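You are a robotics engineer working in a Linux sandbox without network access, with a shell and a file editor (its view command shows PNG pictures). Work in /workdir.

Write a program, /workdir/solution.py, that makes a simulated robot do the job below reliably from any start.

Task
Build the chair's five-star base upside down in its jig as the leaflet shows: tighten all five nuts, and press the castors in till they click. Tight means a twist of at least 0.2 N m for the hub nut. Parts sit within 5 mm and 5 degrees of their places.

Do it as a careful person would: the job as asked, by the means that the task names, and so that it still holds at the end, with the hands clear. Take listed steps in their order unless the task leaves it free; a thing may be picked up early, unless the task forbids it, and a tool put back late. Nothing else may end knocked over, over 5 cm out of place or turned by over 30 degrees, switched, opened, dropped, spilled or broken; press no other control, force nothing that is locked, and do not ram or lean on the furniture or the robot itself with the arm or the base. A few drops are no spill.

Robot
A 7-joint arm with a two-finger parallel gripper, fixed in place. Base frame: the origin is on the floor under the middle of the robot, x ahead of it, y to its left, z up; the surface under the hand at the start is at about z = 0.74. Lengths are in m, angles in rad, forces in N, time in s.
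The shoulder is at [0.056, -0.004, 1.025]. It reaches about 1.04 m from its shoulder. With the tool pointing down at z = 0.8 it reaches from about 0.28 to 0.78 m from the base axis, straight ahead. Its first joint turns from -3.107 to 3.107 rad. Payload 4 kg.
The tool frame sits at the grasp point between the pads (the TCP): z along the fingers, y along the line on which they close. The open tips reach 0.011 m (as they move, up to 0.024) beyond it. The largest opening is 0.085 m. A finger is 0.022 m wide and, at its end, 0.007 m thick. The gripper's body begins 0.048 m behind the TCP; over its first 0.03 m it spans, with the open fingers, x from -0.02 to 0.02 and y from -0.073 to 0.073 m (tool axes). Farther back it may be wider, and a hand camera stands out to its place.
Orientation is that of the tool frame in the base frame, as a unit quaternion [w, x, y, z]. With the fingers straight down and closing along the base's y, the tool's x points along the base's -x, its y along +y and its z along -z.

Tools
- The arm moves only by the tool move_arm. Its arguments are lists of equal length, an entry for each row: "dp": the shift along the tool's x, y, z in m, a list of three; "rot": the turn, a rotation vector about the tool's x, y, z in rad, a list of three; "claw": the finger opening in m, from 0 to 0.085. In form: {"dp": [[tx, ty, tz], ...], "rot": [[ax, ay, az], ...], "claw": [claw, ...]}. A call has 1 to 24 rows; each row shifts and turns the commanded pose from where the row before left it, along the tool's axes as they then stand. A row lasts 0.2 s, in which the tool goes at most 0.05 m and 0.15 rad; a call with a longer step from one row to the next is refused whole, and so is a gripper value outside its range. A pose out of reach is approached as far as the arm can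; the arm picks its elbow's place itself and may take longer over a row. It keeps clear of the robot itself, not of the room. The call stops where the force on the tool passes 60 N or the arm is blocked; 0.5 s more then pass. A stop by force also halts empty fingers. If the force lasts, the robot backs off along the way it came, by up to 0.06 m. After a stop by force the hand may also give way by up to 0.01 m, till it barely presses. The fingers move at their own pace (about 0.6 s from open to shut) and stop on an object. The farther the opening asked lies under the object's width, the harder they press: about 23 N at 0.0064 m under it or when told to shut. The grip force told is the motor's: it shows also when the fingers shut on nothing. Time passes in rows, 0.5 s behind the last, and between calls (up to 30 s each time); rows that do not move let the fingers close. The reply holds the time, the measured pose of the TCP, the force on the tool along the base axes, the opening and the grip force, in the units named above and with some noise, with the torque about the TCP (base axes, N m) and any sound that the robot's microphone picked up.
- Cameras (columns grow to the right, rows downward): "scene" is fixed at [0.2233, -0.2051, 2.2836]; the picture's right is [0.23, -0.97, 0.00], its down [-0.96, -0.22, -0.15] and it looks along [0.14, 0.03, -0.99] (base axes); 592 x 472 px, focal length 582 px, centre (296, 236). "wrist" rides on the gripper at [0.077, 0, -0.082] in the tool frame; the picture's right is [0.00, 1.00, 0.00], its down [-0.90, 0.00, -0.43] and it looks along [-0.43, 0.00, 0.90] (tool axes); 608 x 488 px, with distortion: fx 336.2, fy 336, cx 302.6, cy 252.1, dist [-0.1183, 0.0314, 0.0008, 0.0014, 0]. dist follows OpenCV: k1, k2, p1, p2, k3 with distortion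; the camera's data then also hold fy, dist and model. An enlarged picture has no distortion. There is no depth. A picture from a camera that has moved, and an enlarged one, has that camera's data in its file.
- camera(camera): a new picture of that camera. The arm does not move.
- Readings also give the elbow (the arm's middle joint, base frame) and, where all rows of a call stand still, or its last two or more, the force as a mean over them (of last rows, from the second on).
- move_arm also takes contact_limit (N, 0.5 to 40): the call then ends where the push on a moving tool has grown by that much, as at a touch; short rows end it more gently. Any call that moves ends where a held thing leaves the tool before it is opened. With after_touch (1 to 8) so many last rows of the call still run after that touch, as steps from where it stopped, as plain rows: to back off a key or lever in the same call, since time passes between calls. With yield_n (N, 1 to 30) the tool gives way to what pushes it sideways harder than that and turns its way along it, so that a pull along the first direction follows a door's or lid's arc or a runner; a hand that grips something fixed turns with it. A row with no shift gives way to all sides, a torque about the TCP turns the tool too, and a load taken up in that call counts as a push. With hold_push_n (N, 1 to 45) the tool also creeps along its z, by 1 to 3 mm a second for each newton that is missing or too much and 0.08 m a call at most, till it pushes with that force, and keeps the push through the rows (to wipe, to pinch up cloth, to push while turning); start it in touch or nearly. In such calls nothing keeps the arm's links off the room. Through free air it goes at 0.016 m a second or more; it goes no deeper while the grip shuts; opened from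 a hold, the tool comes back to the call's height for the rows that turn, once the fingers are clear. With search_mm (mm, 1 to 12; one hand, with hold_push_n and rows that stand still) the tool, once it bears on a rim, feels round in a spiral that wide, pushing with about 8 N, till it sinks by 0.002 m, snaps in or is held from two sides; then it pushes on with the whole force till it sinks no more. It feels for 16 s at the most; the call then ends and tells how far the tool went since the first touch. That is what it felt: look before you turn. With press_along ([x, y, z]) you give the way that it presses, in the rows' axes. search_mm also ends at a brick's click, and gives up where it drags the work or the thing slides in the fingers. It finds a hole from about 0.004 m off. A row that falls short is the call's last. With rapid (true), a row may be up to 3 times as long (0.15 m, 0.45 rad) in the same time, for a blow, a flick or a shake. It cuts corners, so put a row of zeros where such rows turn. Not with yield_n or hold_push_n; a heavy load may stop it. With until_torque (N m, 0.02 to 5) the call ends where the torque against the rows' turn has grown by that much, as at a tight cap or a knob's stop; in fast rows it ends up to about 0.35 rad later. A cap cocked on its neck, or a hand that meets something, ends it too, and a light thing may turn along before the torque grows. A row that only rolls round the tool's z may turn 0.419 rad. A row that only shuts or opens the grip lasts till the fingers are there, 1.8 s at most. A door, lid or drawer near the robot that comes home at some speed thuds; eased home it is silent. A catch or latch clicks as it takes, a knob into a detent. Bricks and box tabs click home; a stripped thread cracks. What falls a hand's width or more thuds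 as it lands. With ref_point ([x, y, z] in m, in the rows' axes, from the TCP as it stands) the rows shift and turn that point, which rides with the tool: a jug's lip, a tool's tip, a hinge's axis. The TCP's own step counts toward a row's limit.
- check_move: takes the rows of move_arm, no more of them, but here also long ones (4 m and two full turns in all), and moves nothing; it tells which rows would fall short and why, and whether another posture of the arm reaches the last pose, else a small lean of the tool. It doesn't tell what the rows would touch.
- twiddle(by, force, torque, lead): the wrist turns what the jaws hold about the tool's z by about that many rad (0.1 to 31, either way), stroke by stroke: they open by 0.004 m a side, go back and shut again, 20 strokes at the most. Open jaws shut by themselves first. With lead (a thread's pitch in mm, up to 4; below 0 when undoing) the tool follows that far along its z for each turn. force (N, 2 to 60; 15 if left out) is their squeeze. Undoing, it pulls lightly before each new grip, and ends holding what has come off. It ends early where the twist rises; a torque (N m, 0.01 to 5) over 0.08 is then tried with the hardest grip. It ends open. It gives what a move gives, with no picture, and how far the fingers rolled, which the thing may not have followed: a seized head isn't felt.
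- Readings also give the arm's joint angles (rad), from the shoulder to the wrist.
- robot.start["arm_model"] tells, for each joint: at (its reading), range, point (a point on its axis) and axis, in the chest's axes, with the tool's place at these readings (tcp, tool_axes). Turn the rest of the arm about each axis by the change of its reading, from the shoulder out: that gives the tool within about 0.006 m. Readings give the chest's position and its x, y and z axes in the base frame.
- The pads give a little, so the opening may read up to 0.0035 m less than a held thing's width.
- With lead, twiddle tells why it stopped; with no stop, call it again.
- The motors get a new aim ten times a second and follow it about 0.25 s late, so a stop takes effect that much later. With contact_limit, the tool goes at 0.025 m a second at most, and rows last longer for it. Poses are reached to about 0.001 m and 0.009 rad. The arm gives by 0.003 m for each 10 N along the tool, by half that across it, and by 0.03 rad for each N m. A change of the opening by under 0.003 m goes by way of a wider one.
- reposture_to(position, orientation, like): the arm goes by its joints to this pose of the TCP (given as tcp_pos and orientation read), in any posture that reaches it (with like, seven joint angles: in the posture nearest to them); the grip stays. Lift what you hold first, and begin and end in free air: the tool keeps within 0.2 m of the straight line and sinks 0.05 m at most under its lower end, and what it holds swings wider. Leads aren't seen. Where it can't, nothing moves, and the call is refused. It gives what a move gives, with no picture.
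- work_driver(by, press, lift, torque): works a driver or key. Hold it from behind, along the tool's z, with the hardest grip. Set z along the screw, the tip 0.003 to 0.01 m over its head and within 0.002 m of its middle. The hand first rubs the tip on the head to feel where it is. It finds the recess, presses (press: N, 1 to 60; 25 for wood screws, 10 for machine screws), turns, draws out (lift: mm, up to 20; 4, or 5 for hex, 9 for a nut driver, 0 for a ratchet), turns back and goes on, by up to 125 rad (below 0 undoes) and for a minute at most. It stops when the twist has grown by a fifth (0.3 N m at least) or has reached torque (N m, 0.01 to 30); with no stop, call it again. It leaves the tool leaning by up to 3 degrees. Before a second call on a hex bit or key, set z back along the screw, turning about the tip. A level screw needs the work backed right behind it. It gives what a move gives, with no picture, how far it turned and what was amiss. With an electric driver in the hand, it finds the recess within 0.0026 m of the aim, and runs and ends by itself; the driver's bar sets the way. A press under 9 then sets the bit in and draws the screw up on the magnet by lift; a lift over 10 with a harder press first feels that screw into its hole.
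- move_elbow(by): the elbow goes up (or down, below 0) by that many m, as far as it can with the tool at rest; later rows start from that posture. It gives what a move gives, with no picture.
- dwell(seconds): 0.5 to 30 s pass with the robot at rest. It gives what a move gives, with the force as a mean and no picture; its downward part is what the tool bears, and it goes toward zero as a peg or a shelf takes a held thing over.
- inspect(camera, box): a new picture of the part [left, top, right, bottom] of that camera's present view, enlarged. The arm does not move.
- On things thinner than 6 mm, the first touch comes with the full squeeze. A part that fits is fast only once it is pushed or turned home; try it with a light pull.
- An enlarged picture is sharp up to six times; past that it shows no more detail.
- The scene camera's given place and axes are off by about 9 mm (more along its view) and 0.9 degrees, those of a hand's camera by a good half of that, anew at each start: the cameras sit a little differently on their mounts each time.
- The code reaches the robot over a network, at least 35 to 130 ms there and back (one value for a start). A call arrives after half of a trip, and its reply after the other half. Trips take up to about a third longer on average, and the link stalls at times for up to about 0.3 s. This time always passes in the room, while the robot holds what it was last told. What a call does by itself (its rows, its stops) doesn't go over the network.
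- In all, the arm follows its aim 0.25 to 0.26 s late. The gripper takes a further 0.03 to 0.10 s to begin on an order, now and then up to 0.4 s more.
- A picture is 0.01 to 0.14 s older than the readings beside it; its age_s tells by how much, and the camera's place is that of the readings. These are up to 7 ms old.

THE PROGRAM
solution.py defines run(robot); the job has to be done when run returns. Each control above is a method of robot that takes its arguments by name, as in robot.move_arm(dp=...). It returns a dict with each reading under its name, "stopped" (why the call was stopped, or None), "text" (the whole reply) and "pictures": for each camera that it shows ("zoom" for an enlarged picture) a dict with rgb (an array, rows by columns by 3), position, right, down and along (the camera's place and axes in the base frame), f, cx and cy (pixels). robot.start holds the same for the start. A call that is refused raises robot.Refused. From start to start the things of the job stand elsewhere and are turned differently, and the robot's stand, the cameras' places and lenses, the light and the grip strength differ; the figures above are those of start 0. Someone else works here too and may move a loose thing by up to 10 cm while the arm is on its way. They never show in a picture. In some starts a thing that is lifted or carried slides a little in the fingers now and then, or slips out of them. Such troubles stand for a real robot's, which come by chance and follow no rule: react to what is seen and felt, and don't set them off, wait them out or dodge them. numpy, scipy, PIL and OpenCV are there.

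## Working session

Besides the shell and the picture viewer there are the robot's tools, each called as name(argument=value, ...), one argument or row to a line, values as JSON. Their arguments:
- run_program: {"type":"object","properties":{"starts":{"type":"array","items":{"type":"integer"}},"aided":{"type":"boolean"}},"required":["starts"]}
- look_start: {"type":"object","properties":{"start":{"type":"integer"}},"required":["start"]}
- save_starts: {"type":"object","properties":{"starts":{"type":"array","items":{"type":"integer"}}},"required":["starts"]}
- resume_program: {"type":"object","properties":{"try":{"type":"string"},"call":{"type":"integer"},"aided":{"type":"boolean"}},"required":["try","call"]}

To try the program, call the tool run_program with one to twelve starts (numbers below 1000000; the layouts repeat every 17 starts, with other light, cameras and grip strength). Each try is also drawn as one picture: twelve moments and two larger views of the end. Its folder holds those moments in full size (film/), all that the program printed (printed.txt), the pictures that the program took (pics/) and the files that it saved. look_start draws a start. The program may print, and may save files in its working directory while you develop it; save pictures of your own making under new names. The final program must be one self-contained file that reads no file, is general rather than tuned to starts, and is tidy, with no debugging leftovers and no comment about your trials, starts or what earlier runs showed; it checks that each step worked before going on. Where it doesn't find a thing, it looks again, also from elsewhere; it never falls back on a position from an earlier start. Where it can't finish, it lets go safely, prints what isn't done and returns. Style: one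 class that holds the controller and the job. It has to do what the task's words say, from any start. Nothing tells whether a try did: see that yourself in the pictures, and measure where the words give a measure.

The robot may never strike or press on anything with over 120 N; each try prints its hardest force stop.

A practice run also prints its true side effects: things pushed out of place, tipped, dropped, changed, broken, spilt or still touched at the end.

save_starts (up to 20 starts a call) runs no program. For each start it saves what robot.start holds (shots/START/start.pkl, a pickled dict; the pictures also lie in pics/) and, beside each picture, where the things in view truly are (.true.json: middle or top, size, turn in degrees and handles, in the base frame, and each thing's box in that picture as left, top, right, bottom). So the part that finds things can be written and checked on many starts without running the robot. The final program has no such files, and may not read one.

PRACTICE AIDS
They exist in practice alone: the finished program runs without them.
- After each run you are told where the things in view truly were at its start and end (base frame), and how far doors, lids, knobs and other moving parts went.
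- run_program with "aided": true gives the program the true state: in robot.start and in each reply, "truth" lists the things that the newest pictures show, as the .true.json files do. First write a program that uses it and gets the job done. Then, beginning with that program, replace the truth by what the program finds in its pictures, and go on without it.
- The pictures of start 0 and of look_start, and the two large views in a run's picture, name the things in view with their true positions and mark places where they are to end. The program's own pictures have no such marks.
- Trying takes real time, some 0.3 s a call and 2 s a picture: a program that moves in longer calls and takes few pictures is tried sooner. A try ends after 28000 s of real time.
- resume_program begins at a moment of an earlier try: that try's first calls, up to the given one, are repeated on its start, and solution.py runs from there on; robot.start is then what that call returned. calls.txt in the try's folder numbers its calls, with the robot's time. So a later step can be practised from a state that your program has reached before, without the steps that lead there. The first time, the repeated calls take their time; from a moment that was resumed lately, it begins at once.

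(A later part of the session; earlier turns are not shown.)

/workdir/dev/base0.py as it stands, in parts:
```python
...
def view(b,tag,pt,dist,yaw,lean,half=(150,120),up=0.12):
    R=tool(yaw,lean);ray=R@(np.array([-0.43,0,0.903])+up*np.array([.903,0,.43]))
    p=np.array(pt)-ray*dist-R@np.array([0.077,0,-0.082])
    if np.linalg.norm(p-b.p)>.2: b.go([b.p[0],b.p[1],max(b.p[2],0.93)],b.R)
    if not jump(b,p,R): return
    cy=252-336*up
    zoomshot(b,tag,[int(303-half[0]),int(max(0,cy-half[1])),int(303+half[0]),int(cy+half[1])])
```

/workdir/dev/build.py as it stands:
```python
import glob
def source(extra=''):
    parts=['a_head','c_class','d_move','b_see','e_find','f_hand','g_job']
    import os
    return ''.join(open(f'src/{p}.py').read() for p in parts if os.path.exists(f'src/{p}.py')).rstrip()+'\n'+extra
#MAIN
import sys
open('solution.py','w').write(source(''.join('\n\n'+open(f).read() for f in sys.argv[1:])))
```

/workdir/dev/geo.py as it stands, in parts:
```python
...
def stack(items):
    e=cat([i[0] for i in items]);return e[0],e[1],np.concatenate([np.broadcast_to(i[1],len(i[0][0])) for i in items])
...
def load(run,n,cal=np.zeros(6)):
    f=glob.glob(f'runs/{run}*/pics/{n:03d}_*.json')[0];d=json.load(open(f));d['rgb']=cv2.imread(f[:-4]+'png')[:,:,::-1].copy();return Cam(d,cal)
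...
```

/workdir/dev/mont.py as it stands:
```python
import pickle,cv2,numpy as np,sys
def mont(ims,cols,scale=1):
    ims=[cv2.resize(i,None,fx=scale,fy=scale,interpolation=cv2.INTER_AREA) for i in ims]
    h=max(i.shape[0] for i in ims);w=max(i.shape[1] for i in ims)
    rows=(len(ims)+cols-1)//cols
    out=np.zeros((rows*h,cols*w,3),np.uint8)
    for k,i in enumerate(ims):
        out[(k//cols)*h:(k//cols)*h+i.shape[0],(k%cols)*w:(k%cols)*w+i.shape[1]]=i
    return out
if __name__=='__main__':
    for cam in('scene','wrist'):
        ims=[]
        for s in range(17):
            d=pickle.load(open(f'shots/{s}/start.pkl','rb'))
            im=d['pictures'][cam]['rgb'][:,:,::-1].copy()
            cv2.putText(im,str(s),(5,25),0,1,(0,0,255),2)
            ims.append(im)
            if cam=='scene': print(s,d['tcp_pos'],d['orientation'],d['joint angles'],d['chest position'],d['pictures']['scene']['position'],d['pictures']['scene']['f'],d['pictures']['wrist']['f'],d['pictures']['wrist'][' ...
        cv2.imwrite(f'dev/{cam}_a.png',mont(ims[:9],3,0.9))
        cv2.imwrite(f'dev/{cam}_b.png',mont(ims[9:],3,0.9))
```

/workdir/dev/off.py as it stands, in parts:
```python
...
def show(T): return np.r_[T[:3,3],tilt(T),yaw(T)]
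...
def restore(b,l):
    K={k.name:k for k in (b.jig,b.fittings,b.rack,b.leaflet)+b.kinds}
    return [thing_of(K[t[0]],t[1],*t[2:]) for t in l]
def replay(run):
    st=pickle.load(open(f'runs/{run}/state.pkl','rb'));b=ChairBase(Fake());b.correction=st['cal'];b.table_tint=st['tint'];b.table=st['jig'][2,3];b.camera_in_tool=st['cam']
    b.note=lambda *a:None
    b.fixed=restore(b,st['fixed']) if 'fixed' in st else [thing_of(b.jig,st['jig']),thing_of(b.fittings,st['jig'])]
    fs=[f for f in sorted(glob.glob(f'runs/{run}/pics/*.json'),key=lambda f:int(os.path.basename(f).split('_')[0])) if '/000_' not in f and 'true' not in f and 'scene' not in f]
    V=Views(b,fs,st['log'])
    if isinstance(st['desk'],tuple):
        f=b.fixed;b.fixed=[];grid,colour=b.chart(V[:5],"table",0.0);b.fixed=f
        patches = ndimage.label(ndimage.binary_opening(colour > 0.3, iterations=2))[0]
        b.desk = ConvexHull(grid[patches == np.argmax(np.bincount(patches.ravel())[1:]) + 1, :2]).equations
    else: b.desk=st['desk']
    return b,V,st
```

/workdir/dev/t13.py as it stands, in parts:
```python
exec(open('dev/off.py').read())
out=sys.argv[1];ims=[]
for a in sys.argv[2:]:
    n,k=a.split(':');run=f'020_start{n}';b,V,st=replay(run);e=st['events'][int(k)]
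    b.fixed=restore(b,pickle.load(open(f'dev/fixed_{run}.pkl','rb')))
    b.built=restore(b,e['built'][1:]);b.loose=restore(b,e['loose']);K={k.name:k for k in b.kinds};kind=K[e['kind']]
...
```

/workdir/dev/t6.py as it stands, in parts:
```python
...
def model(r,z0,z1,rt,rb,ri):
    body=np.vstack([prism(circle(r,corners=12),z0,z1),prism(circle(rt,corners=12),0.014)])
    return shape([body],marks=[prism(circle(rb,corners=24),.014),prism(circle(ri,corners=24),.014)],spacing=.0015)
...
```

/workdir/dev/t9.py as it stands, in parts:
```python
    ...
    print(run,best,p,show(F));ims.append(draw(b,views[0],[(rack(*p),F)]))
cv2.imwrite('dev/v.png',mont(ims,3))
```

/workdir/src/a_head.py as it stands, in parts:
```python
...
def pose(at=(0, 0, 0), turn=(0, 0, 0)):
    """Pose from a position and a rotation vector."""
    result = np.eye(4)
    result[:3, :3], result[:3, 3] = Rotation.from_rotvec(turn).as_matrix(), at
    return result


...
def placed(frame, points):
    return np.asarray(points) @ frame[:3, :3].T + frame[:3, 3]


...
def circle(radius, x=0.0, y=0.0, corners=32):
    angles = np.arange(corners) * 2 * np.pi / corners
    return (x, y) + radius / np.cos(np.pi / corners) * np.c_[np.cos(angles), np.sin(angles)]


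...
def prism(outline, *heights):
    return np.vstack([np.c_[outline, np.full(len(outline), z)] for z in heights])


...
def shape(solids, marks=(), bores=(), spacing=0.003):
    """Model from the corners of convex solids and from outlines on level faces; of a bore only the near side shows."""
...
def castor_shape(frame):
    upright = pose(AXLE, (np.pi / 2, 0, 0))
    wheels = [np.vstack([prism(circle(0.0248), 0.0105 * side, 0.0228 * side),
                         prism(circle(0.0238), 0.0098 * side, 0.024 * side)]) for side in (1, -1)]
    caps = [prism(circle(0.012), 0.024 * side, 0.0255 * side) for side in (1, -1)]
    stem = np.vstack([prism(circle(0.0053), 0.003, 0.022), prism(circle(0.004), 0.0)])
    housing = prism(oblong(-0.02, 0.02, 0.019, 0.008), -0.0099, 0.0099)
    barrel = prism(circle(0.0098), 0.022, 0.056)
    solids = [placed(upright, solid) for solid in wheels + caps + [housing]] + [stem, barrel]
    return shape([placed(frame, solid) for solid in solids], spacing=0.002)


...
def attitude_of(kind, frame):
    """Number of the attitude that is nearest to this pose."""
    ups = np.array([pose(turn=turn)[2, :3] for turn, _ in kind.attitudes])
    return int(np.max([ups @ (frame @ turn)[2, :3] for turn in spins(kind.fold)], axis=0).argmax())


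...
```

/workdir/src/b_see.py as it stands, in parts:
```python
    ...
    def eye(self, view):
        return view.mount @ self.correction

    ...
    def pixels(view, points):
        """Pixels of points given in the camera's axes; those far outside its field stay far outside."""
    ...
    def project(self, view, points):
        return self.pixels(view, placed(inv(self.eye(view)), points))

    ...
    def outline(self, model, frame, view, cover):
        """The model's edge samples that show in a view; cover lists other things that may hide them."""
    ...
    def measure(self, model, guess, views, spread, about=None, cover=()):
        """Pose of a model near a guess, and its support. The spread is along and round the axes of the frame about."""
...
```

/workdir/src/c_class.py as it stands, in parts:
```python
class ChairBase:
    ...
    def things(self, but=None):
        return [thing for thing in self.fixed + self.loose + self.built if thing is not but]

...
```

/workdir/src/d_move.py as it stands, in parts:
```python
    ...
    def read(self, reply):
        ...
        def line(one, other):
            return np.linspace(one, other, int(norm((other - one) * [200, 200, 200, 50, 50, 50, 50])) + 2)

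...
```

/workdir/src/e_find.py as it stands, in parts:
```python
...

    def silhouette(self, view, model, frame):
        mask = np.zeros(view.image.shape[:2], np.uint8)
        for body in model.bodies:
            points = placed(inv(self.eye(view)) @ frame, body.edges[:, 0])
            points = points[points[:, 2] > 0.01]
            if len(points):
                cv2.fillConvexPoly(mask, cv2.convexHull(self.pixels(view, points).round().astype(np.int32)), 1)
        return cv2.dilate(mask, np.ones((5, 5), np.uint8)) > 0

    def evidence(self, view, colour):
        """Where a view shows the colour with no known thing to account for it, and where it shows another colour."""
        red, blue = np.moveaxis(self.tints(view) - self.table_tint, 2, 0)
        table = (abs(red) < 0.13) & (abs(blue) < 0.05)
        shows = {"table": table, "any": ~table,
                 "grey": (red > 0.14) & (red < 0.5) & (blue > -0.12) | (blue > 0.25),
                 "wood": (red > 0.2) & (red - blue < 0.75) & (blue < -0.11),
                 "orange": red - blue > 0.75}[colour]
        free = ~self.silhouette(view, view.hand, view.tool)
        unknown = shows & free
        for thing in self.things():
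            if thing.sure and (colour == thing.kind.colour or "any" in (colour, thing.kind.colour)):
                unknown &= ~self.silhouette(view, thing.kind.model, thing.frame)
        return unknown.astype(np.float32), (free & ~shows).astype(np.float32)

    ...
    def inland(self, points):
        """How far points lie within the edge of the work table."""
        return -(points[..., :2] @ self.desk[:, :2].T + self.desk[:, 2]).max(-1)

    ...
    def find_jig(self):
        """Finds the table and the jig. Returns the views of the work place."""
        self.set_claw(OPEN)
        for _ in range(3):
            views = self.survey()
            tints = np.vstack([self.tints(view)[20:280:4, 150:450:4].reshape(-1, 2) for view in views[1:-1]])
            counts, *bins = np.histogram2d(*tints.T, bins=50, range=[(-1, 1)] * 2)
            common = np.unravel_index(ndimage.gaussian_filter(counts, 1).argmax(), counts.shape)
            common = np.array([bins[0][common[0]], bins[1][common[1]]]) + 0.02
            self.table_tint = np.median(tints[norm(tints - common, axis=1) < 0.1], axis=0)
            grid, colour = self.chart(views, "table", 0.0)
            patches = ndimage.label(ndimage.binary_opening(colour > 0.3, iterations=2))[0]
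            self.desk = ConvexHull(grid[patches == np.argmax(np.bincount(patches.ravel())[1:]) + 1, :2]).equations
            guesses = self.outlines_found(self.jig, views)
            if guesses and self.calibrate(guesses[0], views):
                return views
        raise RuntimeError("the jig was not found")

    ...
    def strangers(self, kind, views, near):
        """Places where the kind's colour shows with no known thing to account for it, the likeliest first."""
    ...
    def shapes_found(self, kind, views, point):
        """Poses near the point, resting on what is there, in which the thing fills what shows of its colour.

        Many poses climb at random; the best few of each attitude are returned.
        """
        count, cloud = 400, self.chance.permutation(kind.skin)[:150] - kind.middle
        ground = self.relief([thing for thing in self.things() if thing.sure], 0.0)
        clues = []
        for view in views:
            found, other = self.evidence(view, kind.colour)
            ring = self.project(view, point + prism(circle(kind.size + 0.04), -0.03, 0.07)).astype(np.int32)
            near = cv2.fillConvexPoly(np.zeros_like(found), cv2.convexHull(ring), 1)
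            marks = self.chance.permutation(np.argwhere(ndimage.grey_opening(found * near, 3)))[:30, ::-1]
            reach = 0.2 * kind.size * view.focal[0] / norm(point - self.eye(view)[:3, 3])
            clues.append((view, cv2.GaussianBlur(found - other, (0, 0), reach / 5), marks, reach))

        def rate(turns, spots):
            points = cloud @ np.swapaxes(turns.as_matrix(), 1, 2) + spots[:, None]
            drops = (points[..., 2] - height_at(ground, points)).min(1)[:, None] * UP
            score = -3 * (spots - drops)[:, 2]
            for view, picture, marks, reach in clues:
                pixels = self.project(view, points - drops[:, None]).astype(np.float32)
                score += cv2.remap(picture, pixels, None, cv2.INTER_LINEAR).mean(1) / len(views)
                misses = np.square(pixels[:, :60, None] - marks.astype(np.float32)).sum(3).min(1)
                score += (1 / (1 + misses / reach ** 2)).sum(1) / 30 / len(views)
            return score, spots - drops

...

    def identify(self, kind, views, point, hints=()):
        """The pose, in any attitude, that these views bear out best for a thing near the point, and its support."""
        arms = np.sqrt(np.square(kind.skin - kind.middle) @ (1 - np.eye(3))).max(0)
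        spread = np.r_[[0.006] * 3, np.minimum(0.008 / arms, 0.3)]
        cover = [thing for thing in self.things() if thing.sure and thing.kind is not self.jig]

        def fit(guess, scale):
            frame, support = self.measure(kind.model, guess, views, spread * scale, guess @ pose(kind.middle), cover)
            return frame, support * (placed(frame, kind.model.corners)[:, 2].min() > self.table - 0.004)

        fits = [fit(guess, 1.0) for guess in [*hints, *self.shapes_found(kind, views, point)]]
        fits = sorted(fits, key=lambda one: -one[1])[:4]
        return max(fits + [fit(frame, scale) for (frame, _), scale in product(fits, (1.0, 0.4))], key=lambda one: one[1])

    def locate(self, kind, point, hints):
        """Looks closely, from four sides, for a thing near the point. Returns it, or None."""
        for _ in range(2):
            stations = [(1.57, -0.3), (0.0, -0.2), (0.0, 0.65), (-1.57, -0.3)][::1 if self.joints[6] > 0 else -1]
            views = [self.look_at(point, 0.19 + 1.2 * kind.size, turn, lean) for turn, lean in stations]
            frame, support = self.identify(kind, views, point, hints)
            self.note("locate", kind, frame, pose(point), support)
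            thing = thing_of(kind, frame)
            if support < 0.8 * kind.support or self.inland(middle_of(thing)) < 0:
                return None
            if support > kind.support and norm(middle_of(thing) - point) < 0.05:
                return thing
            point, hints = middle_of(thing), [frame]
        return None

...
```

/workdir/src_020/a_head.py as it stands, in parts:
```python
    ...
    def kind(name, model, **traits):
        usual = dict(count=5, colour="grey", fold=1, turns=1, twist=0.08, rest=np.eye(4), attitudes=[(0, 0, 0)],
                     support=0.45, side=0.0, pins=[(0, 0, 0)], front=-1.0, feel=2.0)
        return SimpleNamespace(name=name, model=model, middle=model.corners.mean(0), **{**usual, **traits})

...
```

View /workdir/dev/v1.png

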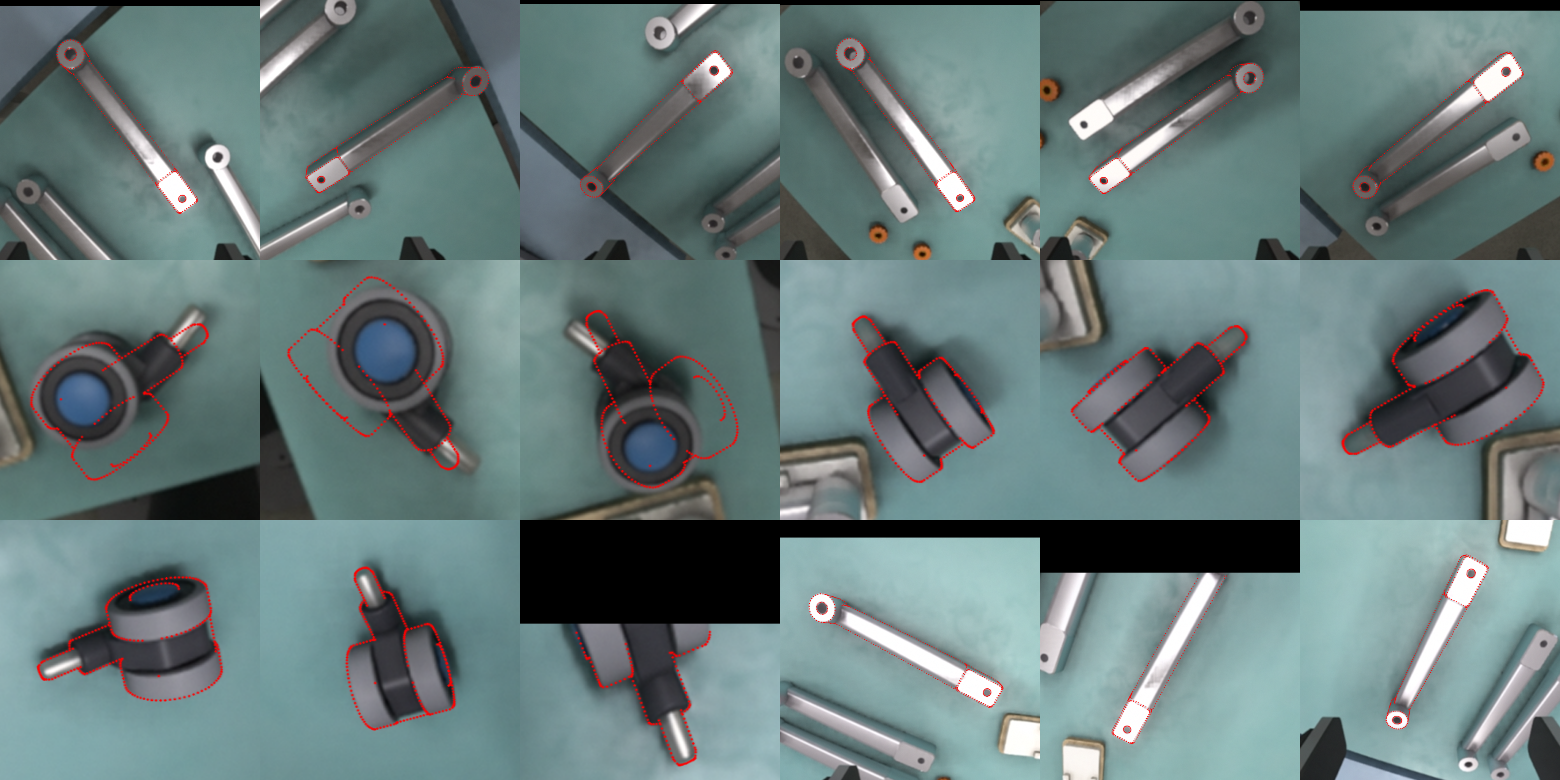

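View /workdir/dev/v2.png

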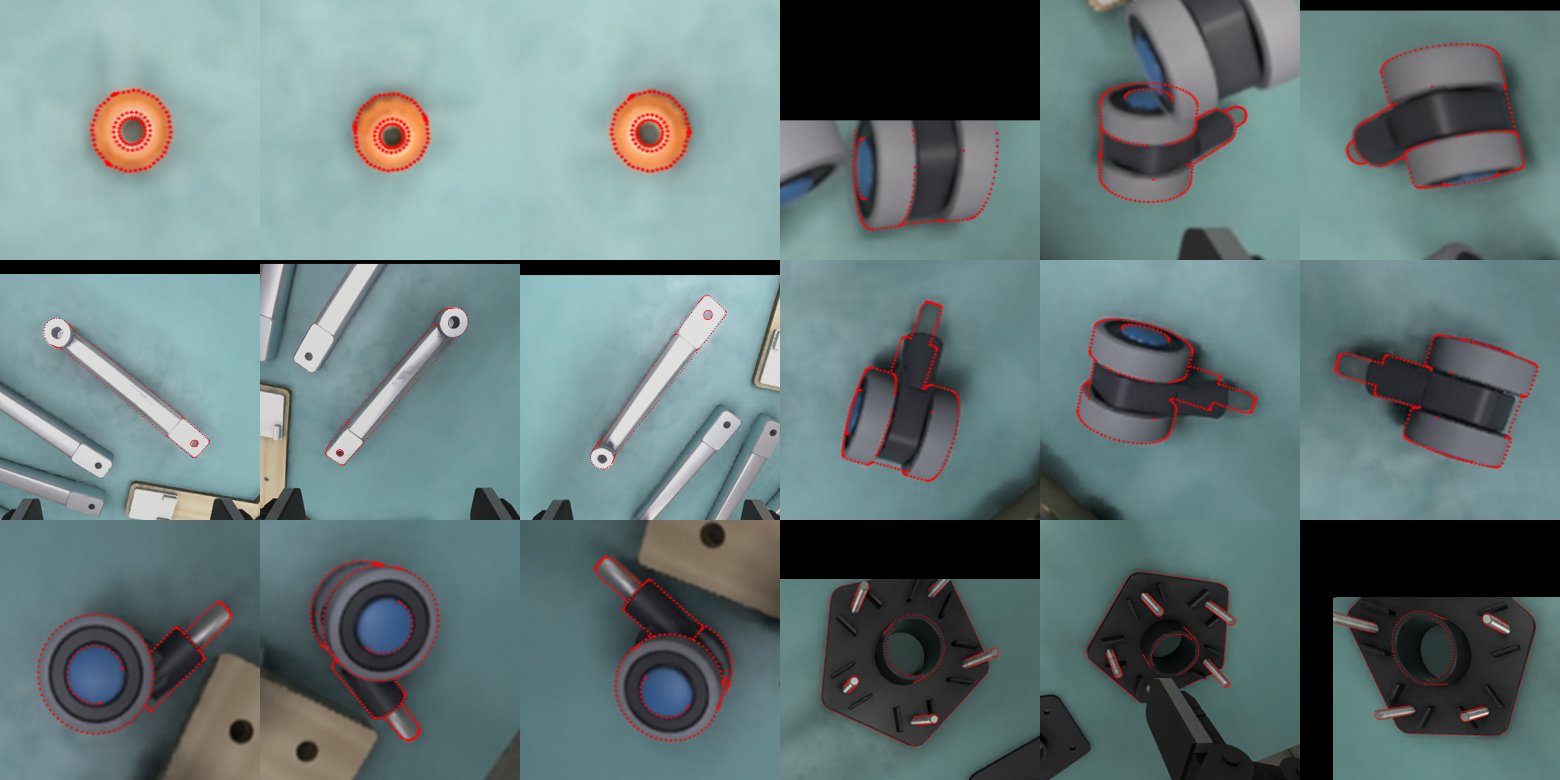

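```bash
cd /workdir && export OMP_NUM_THREADS=1 OPENBLAS_NUM_THREADS=1 && cat > dev/t14.py <<'E'
exec(open('dev/off.py').read())
ims=[]
for a in sys.argv[1:]:
    n,k=a.split(':');run=f'020_start{n}';b,V,st=replay(run);e=st['events'][int(k)]
    b.fixed=restore(b,pickle.load(open(f'dev/fixed_{run}.pkl','rb')))
    b.built=restore(b,e['built'][1:]);b.loose=restore(b,e['loose']);K={k.name:k for k in b.kinds};kind=K[e['kind']]
    views=V[e['pics'][0]+1:e['pics'][1]];near=placed(e['frame'],kind.middle);t=time.time()
    p=b.strangers(kind,views,near)[0]
    G=b.shapes_found(kind,views,p);print(a,time.time()-t)
    arms = np.sqrt(np.square(kind.skin - kind.middle) @ (1 - np.eye(3))).max(0)
    spread = np.r_[[0.006] * 3, np.minimum(0.008 / arms, 0.3)]
    for g in G:
        F,s=b.measure(kind.model,g,views,spread,g@pose(kind.middle))
        print('   ',attitude_of(kind,g),placed(g,kind.middle),show(g)[3:],'->',placed(F,kind.middle),show(F)[3:],round(float(s),2))
    for v in views:
        f,o=b.evidence(v,kind.colour);im=v.rgb[:,:,::-1].copy();im[f>0]=im[f>0]//2+np.uint8([0,0,120]);im[(f==0)&(o==0)]//=3;ims.append(im)
cv2.imwrite('dev/v.png',mont(ims,3,.8))
E
python3 dev/t14.py 2:2 6:0 5:1
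```

```text
2:2 6.813793897628784
    0 [ 0.1942 -0.0016  0.7636] [ 0.9513 -1.9576] -> [0.1919 0.0025 0.7663] [ 1.0518 -1.821 ] 0.06
    0 [ 0.3129 -0.0382  0.7578] [1.0695 1.8969] -> [ 0.3112 -0.0412  0.7574] [1.2062 1.9548] 0.35
    0 [ 0.3106 -0.0392  0.7628] [0.8979 2.3732] -> [ 0.3057 -0.0408  0.7612] [0.9631 2.2447] 0.29
    1 [0.2015 0.0186 0.7741] [2.0105 2.7729] -> [0.1991 0.0167 0.7754] [1.8186 2.7951] 0.07
    1 [ 0.2311 -0.0034  0.7689] [ 1.6889 -3.1393] -> [ 0.2295 -0.0008  0.7704] [ 1.6656 -3.0949] 0.11
    1 [ 0.3184 -0.0398  0.7683] [ 1.3206 -0.4828] -> [ 0.3247 -0.0376  0.7667] [ 1.1735 -0.3336] 0.36
    2 [0.2152 0.0095 0.7651] [ 1.4598 -1.7068] -> [0.2213 0.0113 0.7619] [ 1.4455 -1.7674] 0.07
    2 [ 0.2108 -0.0367  0.7674] [ 1.1893 -2.25  ] -> [ 0.2045 -0.0363  0.7687] [ 1.1521 -2.14  ] 0.08
    2 [ 0.232  -0.006   0.7648] [ 1.0283 -1.9896] -> [ 0.2368 -0.0137  0.7608] [ 0.8951 -2.03  ] 0.1
    3 [0.2167 0.0254 0.7723] [1.7673 0.0586] -> [0.2218 0.0269 0.774 ] [1.6242 0.0473] 0.13
    3 [ 0.1934 -0.0043  0.7706] [1.544  2.3036] -> [ 0.1863 -0.0067  0.7734] [1.4962 2.2936] 0.05
    3 [0.2203 0.028  0.7704] [1.6133 2.0131] -> [0.2236 0.0288 0.7666] [1.6039 2.0815] 0.06
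6:0 8.333912134170532
    0 [0.6238 0.2996 0.7591] [ 0.0109 -1.7862] -> [0.6214 0.3043 0.7589] [ 0.0298 -1.7637] 0.33
    0 [0.6201 0.3086 0.7595] [0.0509 1.4077] -> [0.6219 0.3081 0.7579] [0.0202 1.4136] 0.47
    0 [0.6177 0.2803 0.7671] [0.2336 1.4139] -> [0.6178 0.2815 0.7648] [0.0996 1.4   ] 0.42
    1 [0.61   0.2829 0.8409] [1.4157 0.7546] -> [0.6097 0.2811 0.8435] [1.395  0.7178] 0.27
    1 [0.6146 0.2956 0.8462] [1.8335 2.1502] -> [0.6143 0.2948 0.8434] [1.583  2.3698] 0.33
    1 [0.6151 0.29   0.8431] [0.8967 1.4134] -> [0.6218 0.2953 0.8399] [0.8484 1.3902] 0.22
    2 [0.6173 0.2972 0.7627] [ 1.0024 -1.7057] -> [0.6178 0.2999 0.7646] [ 1.2955 -1.7958] 0.28
    2 [0.6275 0.2996 0.7602] [1.2976 1.3454] -> [0.6245 0.2968 0.7518] [1.5801 1.3902] 0.47
    2 [0.6168 0.2953 0.7566] [1.6141 1.4941] -> [0.6192 0.2999 0.7562] [1.6001 1.4246] 0.38
    3 [0.6198 0.3055 0.7609] [2.1711 1.3763] -> [0.6209 0.3027 0.759 ] [2.3173 1.4589] 0.32
    3 [0.6232 0.2943 0.7601] [ 2.0289 -1.7375] -> [0.6281 0.2978 0.7599] [ 1.9214 -1.7551] 0.33
    3 [0.6141 0.3092 0.7555] [1.5171 1.4489] -> [0.6171 0.3032 0.7511] [1.6589 1.5068] 0.47
    4 [0.6219 0.3033 0.7574] [2.9915 1.4103] -> [0.6203 0.3003 0.7545] [3.0903 1.4041] 0.62
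    4 [0.6168 0.299  0.757 ] [ 3.0081 -1.6897] -> [0.6193 0.2996 0.7557] [ 2.9185 -1.6934] 0.39
    4 [0.6126 0.293  0.7751] [ 2.9989 -1.6694] -> [0.6153 0.2952 0.772 ] [ 3.0303 -1.6934] 0.39
5:1 8.174036264419556
    0 [0.3223 0.0515 0.7489] [0.2191 2.912 ] -> [0.321  0.0507 0.7455] [0.041  2.8305] 0.88
    0 [0.3213 0.0482 0.7498] [0.3493 1.0864] -> [0.321  0.0508 0.7456] [0.064  1.2264] 0.89
    0 [0.3221 0.0492 0.7482] [0.1285 1.5432] -> [0.3211 0.0507 0.7456] [0.0574 1.6398] 0.88
    1 [0.3194 0.0511 0.7529] [1.3546 0.8739] -> [0.3179 0.0518 0.7465] [1.3987 0.8975] 0.63
    1 [0.3197 0.0515 0.753 ] [ 1.4563 -0.707 ] -> [0.3208 0.0532 0.7498] [1.9041 0.6569] 0.54
    1 [0.3203 0.0498 0.7527] [1.5599 1.9289] -> [0.3184 0.0481 0.747 ] [1.5239 2.0407] 0.68
    2 [0.3217 0.0509 0.7475] [ 3.1015 -1.9406] -> [0.3209 0.0507 0.7485] [ 3.112  -1.9064] 0.71
    2 [0.3224 0.0511 0.749 ] [ 2.9695 -2.7058] -> [0.321  0.0507 0.7485] [ 3.0961 -2.6905] 0.71
    2 [0.3218 0.0519 0.7477] [ 3.0917 -1.7056] -> [0.3209 0.0507 0.7487] [ 3.1195 -1.8396] 0.71
```

View /workdir/dev/v.png

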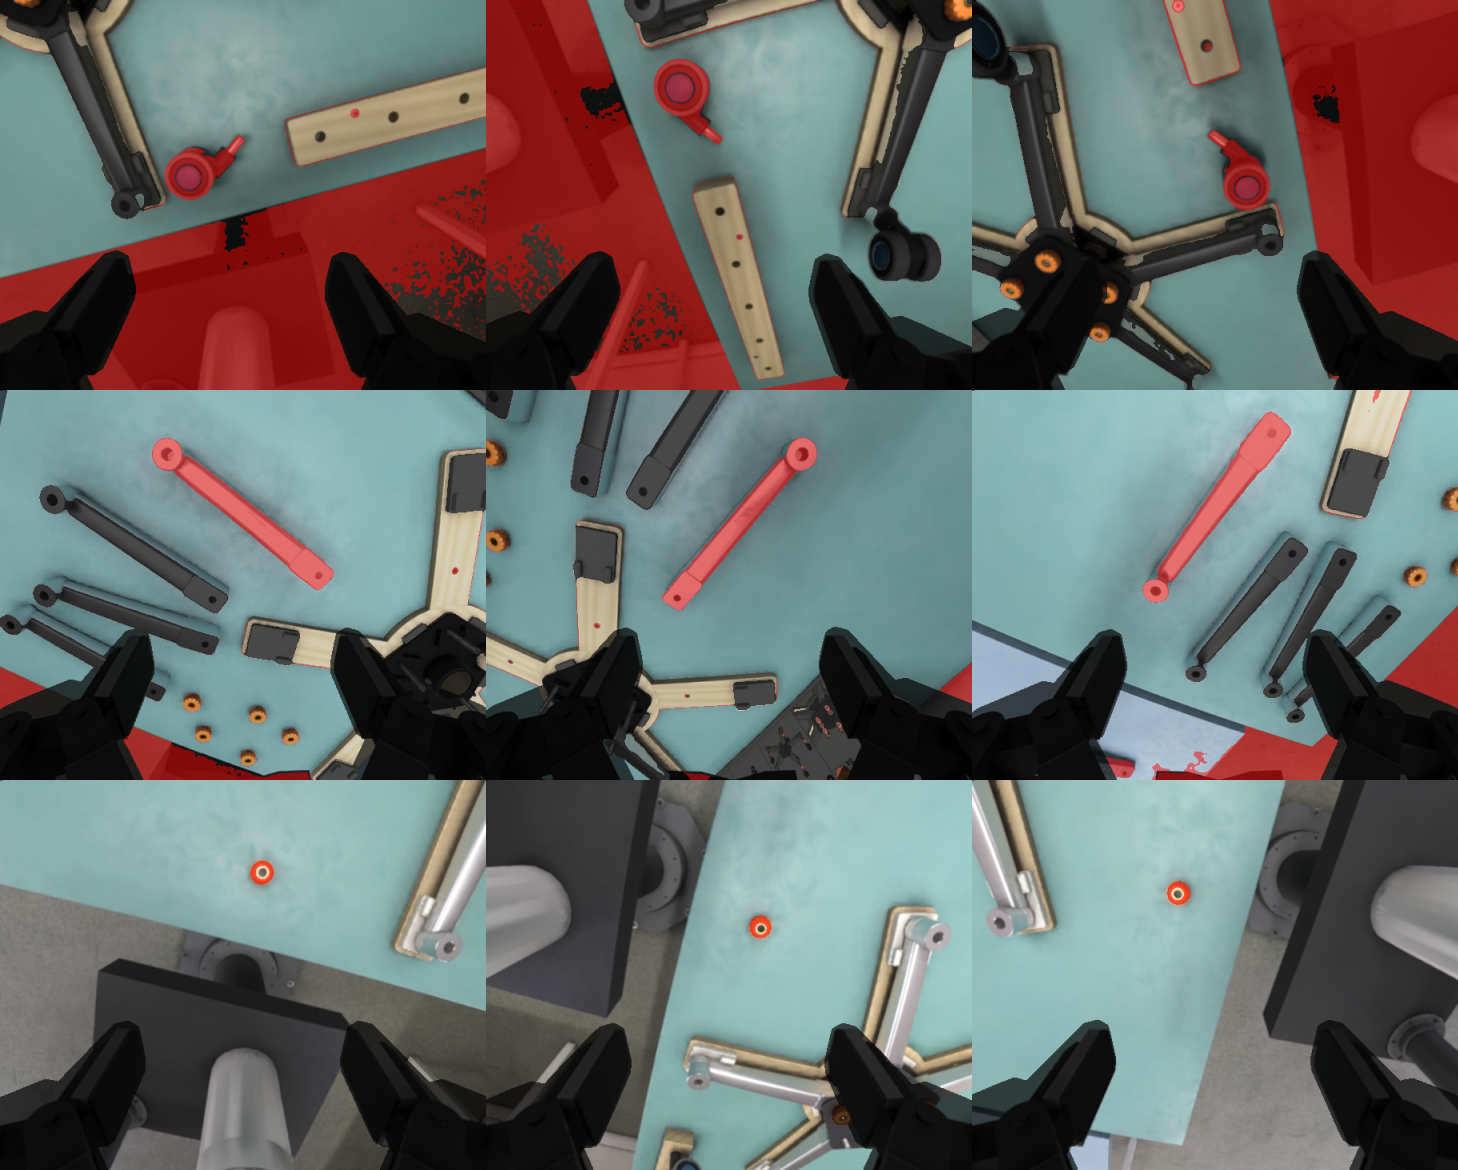

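```bash
cd /workdir && export OMP_NUM_THREADS=1 OPENBLAS_NUM_THREADS=1 && cat > dev/sub.py <<'E'
def sub(f,a,b,c=1):
    f={'a':'src/a_head.py','b':'src/b_see.py','c':'src/c_class.py','d':'src/d_move.py','e':'src/e_find.py','f':'src/f_hand.py','g':'src/g_job.py'}.get(f,f)
    s=open(f).read();assert s.count(a)>=1,(f,a);assert c!=1 or s.count(a)==1,('many',f,a);open(f,'w').write(s.replace(a,b))
def between(f,a,z,b):
    f={'a':'src/a_head.py','b':'src/b_see.py','c':'src/c_class.py','d':'src/d_move.py','e':'src/e_find.py','f':'src/f_hand.py','g':'src/g_job.py'}.get(f,f)
    s=open(f).read();i=s.index(a);j=s.index(z,i+1) if z else len(s);open(f,'w').write(s[:i]+b+s[j:])
E
python3 - <<'E'
exec(open('dev/sub.py').read())
between('e','    def silhouette','    def evidence','''    def region(self, view, *clouds):
        """Mask of the pixels that these convex clouds of points cover, with a small margin."""
        mask = np.zeros(view.image.shape[:2], np.uint8)
        for cloud in clouds:
            points = placed(inv(self.eye(view)), cloud)
            points = points[points[:, 2] > 0.01]
            if len(points):
                cv2.fillConvexPoly(mask, cv2.convexHull(self.pixels(view, points).round().astype(np.int32)), 1)
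        return cv2.dilate(mask, np.ones((5, 5), np.uint8)) > 0

    def silhouette(self, view, model, frame):
        return self.region(view, *(placed(frame, body.edges[:, 0]) for body in model.bodies))

''')
sub('e','''        unknown = shows & free
''','''        unknown = shows & free
        if colour == "grey":
            corners = self.desk.points[self.desk.vertices]
            unknown &= self.region(view, prism(np.vstack(np.linspace(corners, np.roll(corners, 1, 0))), self.table))
''')
sub('e','''        return -(points[..., :2] @ self.desk[:, :2].T + self.desk[:, 2]).max(-1)''','''        return -(points[..., :2] @ self.desk.equations[:, :2].T + self.desk.equations[:, 2]).max(-1)''')
sub('e',', :2]).equations',', :2])')
sub('dev/off.py',', :2]).equations',', :2])')
sub('dev/off.py',"    else: b.desk=st['desk']","    else: b.desk=ConvexHull(st['desk'])")
sub('e','''            ring = self.project(view, point + prism(circle(kind.size + 0.04), -0.03, 0.07)).astype(np.int32)
            near = cv2.fillConvexPoly(np.zeros_like(found), cv2.convexHull(ring), 1)
''','''            near = self.region(view, point + prism(circle(kind.size + 0.04), -0.03, 0.07))
''')
sub('e','''            score = -3 * (spots - drops)[:, 2]
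''','''            score = -3 * (spots - drops)[:, 2] - 20 * np.maximum(0.0, norm((spots - point)[:, :2], axis=1) - 0.05)
''')
between('e','    def identify','    def locate','''    def identify(self, kind, views, point, hints=()):
        """The pose, in any attitude, that these views bear out best for a thing near the point, and its support."""
        arms = np.sqrt(np.square(kind.skin - kind.middle) @ (1 - np.eye(3))).max(0)
        spread = np.r_[[0.008] * 3, np.minimum(0.008 / arms, 0.3)]
        cover = [thing for thing in self.things() if thing.sure and thing.kind is not self.jig]

        def fit(guess, scale):
            frame, support = self.measure(kind.model, guess, views, spread * scale, guess @ pose(kind.middle), cover)
            length = sum(len(self.outline(kind.model, frame, view, cover)) for view in views)
            sunk = max(0.0, self.table - 0.0007 - placed(frame, kind.model.corners)[:, 2].min())
            return SimpleNamespace(frame=frame, support=support, merit=length * (support - 0.3 - 100 * sunk))

        fits = [fit(guess, 1.0) for guess in [*hints, *self.shapes_found(kind, views, point)]]
        for count, scale in ((6, 1.0), (3, 0.4)):
            fits = sorted(fits, key=lambda one: -one.merit)[:count]
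            fits = [max(one, fit(one.frame, scale), key=lambda one: one.merit) for one in fits]
        if getattr(self,'dbg',0): print([(attitude_of(kind,o.frame),round(o.support,2),round(o.merit)) for o in fits])#DBG
        best = max(fits, key=lambda one: one.merit)
        return best.frame, best.support

''')
sub('dev/t13.py','b.loose=restore','b.dbg=1;b.loose=restore')
E
(python3 dev/t13.py dev/v1.png 2:0 2:1 2:2 4:0 4:1 5:0 > /tmp/a.txt 2>&1 &  python3 dev/t13.py dev/v2.png 5:1 5:2 6:0 6:1 7:0 8:0 > /tmp/b.txt 2>&1; wait; cat /tmp/a.txt /tmp/b.txt | sed 's/np.float64//g')
```

```text
2:0 leg near [0.56   0.5863 0.7897] [array([0.559, 0.553]), array([0.385, 0.688]), array([0.265, 0.376])] 0.4
[(0, np.float32(0.63), 234), (2, np.float32(0.34), 47), (2, np.float32(0.34), 37)]
     [0.5611 0.5843 0.7588] 1 88 att 0 sup 0.63 15.1 ([0.56, 0.584, 0.759], 0, 88.0)
2:1 leg near [0.4232 0.5072 0.7896] [array([0.427, 0.472]), array([0.655, 0.691])] 0.4
[(0, np.float32(0.69), 421), (0, np.float32(0.31), 6), (2, np.float32(0.29), -14)]
     [0.4275 0.5043 0.7588] 0 92 att 0 sup 0.69 14.9 ([0.427, 0.504, 0.759], 0, 92.0)
2:2 castor near [ 0.3377 -0.0789  0.916 ] [array([ 0.313, -0.026]), array([0.244, 0.04 ]), array([ 0.247, -0.215]), array([0.247, 0.169])] 0.3
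[(3, np.float32(0.67), 241), (3, np.float32(0.67), 240), (3, np.float32(0.54), 152)]
     [ 0.3232 -0.0399  0.766 ] 90 37 att 3 sup 0.67 14.3 ([0.322, -0.041, 0.766], 90, 35.0)
4:0 castor near [ 0.63   -0.2857  0.8976] [array([ 0.517, -0.275]), array([ 0.622, -0.572]), array([ 1.045, -0.236])] 0.3
[(0, np.float32(0.78), 330), (1, np.float32(0.67), 111), (0, np.float32(0.31), 6)]
     [ 0.5305 -0.2729  0.756 ] 54 -168 att 0 sup 0.78 14.4 ([0.531, -0.273, 0.755], 55, -168.0)
4:1 castor near [ 0.7775 -0.1505  0.8975] [array([ 0.688, -0.263]), array([ 0.502, -0.269]), array([ 0.73, -0.56]), array([ 0.58, -0.56])] 0.3
[(0, np.float32(0.65), 216), (0, np.float32(0.65), 212), (1, np.float32(0.75), 162)]
     [ 0.6904 -0.2487  0.7577] 62 -81 att 0 sup 0.65 13.2 ([0.69, -0.248, 0.766], 98, -81.0)
5:0 leg near [0.5462 0.228  0.8499] [array([0.532, 0.25 ]), array([0.265, 0.226]), array([0.331, 0.472]), array([ 0.268, -0.038])] 0.3
[(0, np.float32(0.69), 327), (4, np.float32(0.42), 75), (3, np.float32(0.37), 66)]
     [0.5335 0.2784 0.7587] 1 87 att 0 sup 0.69 14.7 ([0.534, 0.278, 0.759], 0, 87.0)
5:1 nut near [0.2789 0.0588 0.7765] [array([0.313, 0.052])] 0.3
[(2, np.float32(0.71), 170), (2, np.float32(0.7), 167), (2, np.float32(0.71), 168)]
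     [0.3209 0.0507 0.7486] 178 -109 att 2 sup 0.71 11.4 ([0.322, 0.05, 0.747], 180, -93.0)
5:2 castor near [ 0.4221 -0.3508  0.9276] [array([ 0.436, -0.494]), array([ 0.253, -0.383]), array([ 0.25 , -0.284]), array([ 0.25 , -0.542])] 0.3
[(0, np.float32(0.73), 214), (3, np.float32(0.35), 27), (3, np.float32(0.28), -9)]
     [ 0.4502 -0.4988  0.7553] 54 143 att 0 sup 0.73 13.1 ([0.451, -0.499, 0.755], 55, 143.0)
6:0 leg near [0.6114 0.3042 0.7884] [array([0.616, 0.271]), array([0.292, 0.037]), array([0.271, 0.31 ]), array([0.349, 0.568])] 0.3
[(0, np.float32(0.78), 552), (4, np.float32(0.62), 95), (2, np.float32(0.38), 82)]
     [0.6204 0.2998 0.7586] 0 81 att 0 sup 0.78 13.8 ([0.621, 0.301, 0.759], 0, 81.0)
6:1 castor near [ 0.5028 -0.4079  0.8961] [array([ 0.43 , -0.392]), array([0.772, 0.001]), array([ 0.652, -0.68 ]), array([ 0.256, -0.287])] 0.3
[(0, np.float32(0.81), 346), (1, np.float32(0.69), 161), (1, np.float32(0.35), 35)]
     [ 0.4382 -0.4011  0.7562] 54 121 att 0 sup 0.81 14.4 ([0.33, -0.423, 0.791], 3, 5.0)
7:0 castor near [ 0.3507 -0.651   0.8986] [array([ 0.382, -0.683]), array([ 0.523, -0.788]), array([ 0.247, -0.293])] 0.3
[(3, np.float32(0.67), 231), (3, np.float32(0.68), 232), (2, np.float32(0.62), 170)]
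     [ 0.3754 -0.6955  0.7659] 90 -22 att 3 sup 0.68 13.7 ([0.33, -0.607, 0.791], 3, -5.0)
8:0 hub near [ 0.7068 -0.3816  0.8532] [array([ 0.712, -0.488]), array([ 0.346, -0.758]), array([0.82 , 0.139]), array([ 0.4  , -0.164])] 0.4
[(0, np.float32(0.77), 548), (0, np.float32(0.77), 545), (0, np.float32(0.77), 546)]
     [ 0.7203 -0.5041  0.7704] 0 -54 att 0 sup 0.77 10.5 ([0.713, -0.501, 0.769], 0, -108.0)
```

```bash
cd /workdir && export OMP_NUM_THREADS=1 OPENBLAS_NUM_THREADS=1 && cat > dev/t15.py <<'E'
exec(open('dev/off.py').read())
ims=[]
for a in sys.argv[1:]:
    n,k=a.split(':');run=f'020_start{n}';b,V,st=replay(run);e=st['events'][int(k)]
    b.fixed=restore(b,pickle.load(open(f'dev/fixed_{run}.pkl','rb')))
    b.built=restore(b,e['built'][1:]);b.loose=restore(b,e['loose']);K={k.name:k for k in b.kinds};kind=K[e['kind']]
    views=V[e['pics'][0]+1:e['pics'][1]];near=placed(e['frame'],kind.middle);t=time.time()
    p=b.strangers(kind,views,near)[0];F,s=b.identify(kind,views,p)
    for v in views:
        # resample the plane y=0 of the castor
        X,Z=np.meshgrid(np.arange(-.025,.055,.0002),np.arange(-.005,.095,.0002))
        u=b.project(v,placed(F,np.stack([X,0*X,Z],-1))).astype(np.float32)
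        im=cv2.remap(v.rgb[:,:,::-1].copy(),u,None,cv2.INTER_CUBIC);im=(255*(im/255.)**.6).astype(np.uint8)
        for z in np.arange(0,.09,.01): cv2.line(im,(0,int((z+.005)/.0002)),(20,int((z+.005)/.0002)),(0,0,255));cv2.putText(im,f'{z*1000:.0f}',(22,int((z+.005)/.0002)+4),0,.4,(0,0,255))
        for x in np.arange(-.02,.05,.01): cv2.line(im,(int((x+.025)/.0002),0),(int((x+.025)/.0002),15),(0,0,255))
        ims.append(im);print(placed(inv(F),b.eye(v)[:3,3]))
cv2.imwrite('dev/v.png',mont(ims,3,1))
E
python3 dev/t15.py 2:2 7:0
```

```text
[ 0.0204 -0.2858 -0.0237]
[ 0.0556 -0.2814  0.036 ]
[-0.0422 -0.2835 -0.028 ]
[ 0.0031 -0.2918  0.0598]
[-0.0116 -0.2871  0.1482]
[-0.0895 -0.2886  0.0555]
```

View /workdir/dev/v.png

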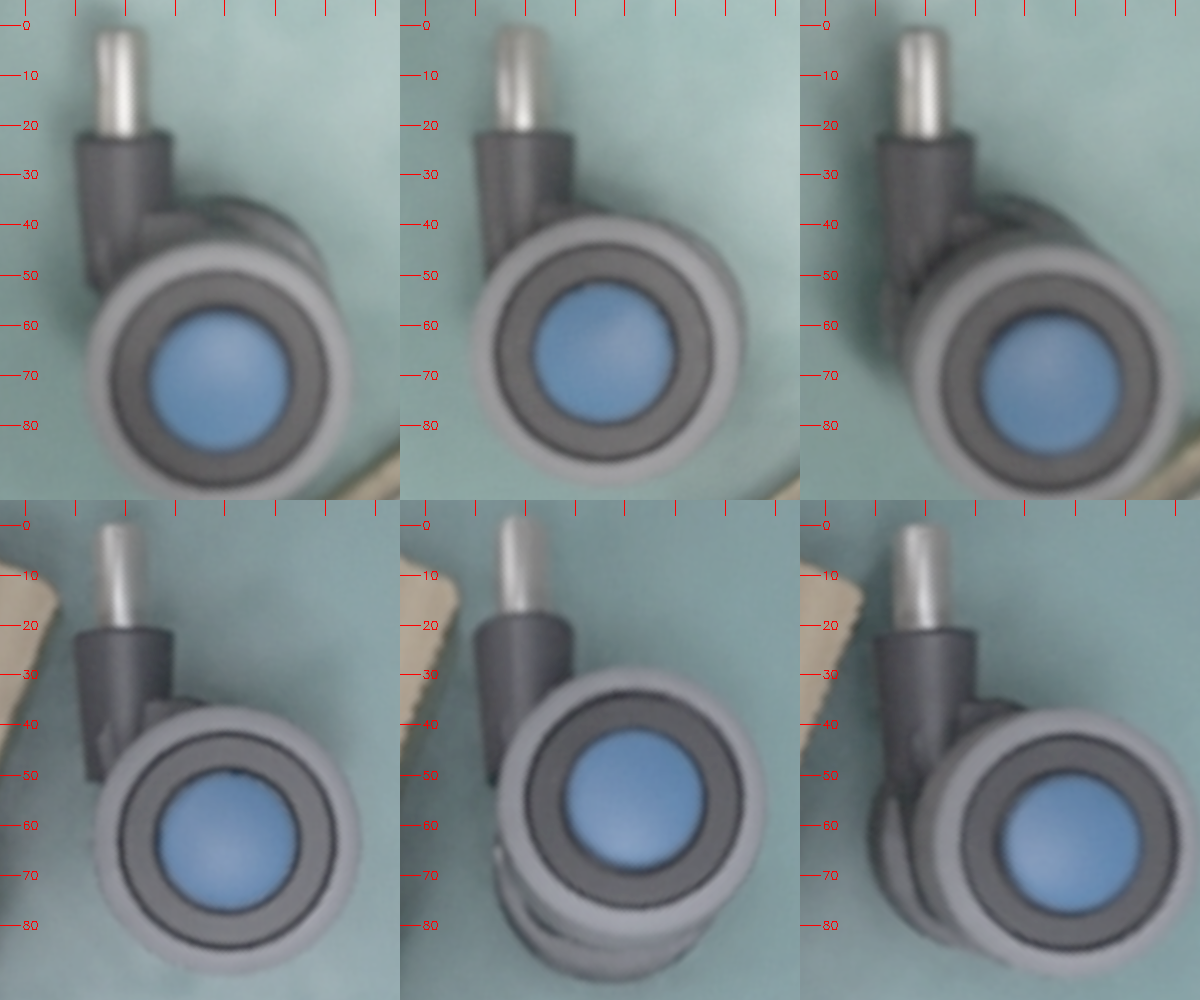

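```bash
cd /workdir && export OMP_NUM_THREADS=1 OPENBLAS_NUM_THREADS=1 && python3 - <<'E'
exec(open('dev/sub.py').read())
sub('a',"    barrel = prism(circle(0.0098), 0.022, 0.056)\n","    barrel = np.vstack([prism(circle(0.0098), 0.022), prism(circle(0.0077), 0.051)])\n")
sub('a',"prism(circle(0.012), 0.024 * side","prism(circle(0.0126), 0.024 * side")
E
(python3 dev/t13.py dev/v1.png 2:2 4:0 4:1  > /tmp/a.txt 2>&1 &  python3 dev/t13.py dev/v2.png 5:2 6:1 7:0 > /tmp/b.txt 2>&1; wait; cat /tmp/a.txt /tmp/b.txt | sed 's/np.float..//g')
```

```text
2:2 castor near [ 0.3377 -0.0789  0.916 ] [array([ 0.313, -0.026]), array([0.244, 0.04 ]), array([ 0.247, -0.215]), array([0.247, 0.169])] 0.3
[(3, (0.68), 247), (3, (0.56), 164), (3, (0.67), 237)]
     [ 0.3231 -0.04    0.7661] 90 37 att 3 sup 0.68 11.5 ([0.322, -0.041, 0.766], 90, 35.0)
4:0 castor near [ 0.63   -0.2857  0.8976] [array([ 0.517, -0.275]), array([ 0.622, -0.572]), array([ 1.045, -0.236])] 0.3
[(1, (0.37), 43), (1, (0.31), 5), (0, (0.31), 8)]
     [ 0.5122 -0.2745  0.7746] 75 -173 att 1 sup 0.37 11.0 ([0.531, -0.273, 0.755], 55, -168.0)
4:1 castor near [ 0.7775 -0.1505  0.8975] [array([ 0.688, -0.263]), array([ 0.502, -0.269]), array([ 0.73, -0.56]), array([ 0.58, -0.56])] 0.2
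[(1, (0.74), 263), (0, (0.65), 214), (0, (0.65), 211)]
     [ 0.6901 -0.2473  0.7663] 100 -82 att 1 sup 0.74 11.6 ([0.69, -0.248, 0.766], 98, -81.0)
5:2 castor near [ 0.4221 -0.3508  0.9276] [array([ 0.436, -0.494]), array([ 0.253, -0.383]), array([ 0.25 , -0.284]), array([ 0.25 , -0.542])] 0.3
[(0, (0.73), 216), (0, (0.73), 216), (0, (0.3), -2)]
     [ 0.4501 -0.4988  0.7556] 54 143 att 0 sup 0.73 11.0 ([0.451, -0.499, 0.755], 55, 143.0)
6:1 castor near [ 0.5028 -0.4079  0.8961] [array([ 0.43 , -0.392]), array([0.772, 0.001]), array([ 0.652, -0.68 ]), array([ 0.256, -0.287])] 0.2
[(1, (0.38), 59), (1, (0.36), 45), (3, (0.33), 20)]
     [ 0.4362 -0.4077  0.7682] 81 -92 att 1 sup 0.38 11.4 ([0.33, -0.423, 0.791], 3, 5.0)
7:0 castor near [ 0.3507 -0.651   0.8986] [array([ 0.382, -0.683]), array([ 0.523, -0.788]), array([ 0.247, -0.293])] 0.3
[(3, (0.69), 238), (3, (0.68), 237), (3, (0.69), 241)]
     [ 0.3752 -0.6953  0.7656] 90 -21 att 3 sup 0.69 11.8 ([0.33, -0.607, 0.791], 3, -5.0)
```

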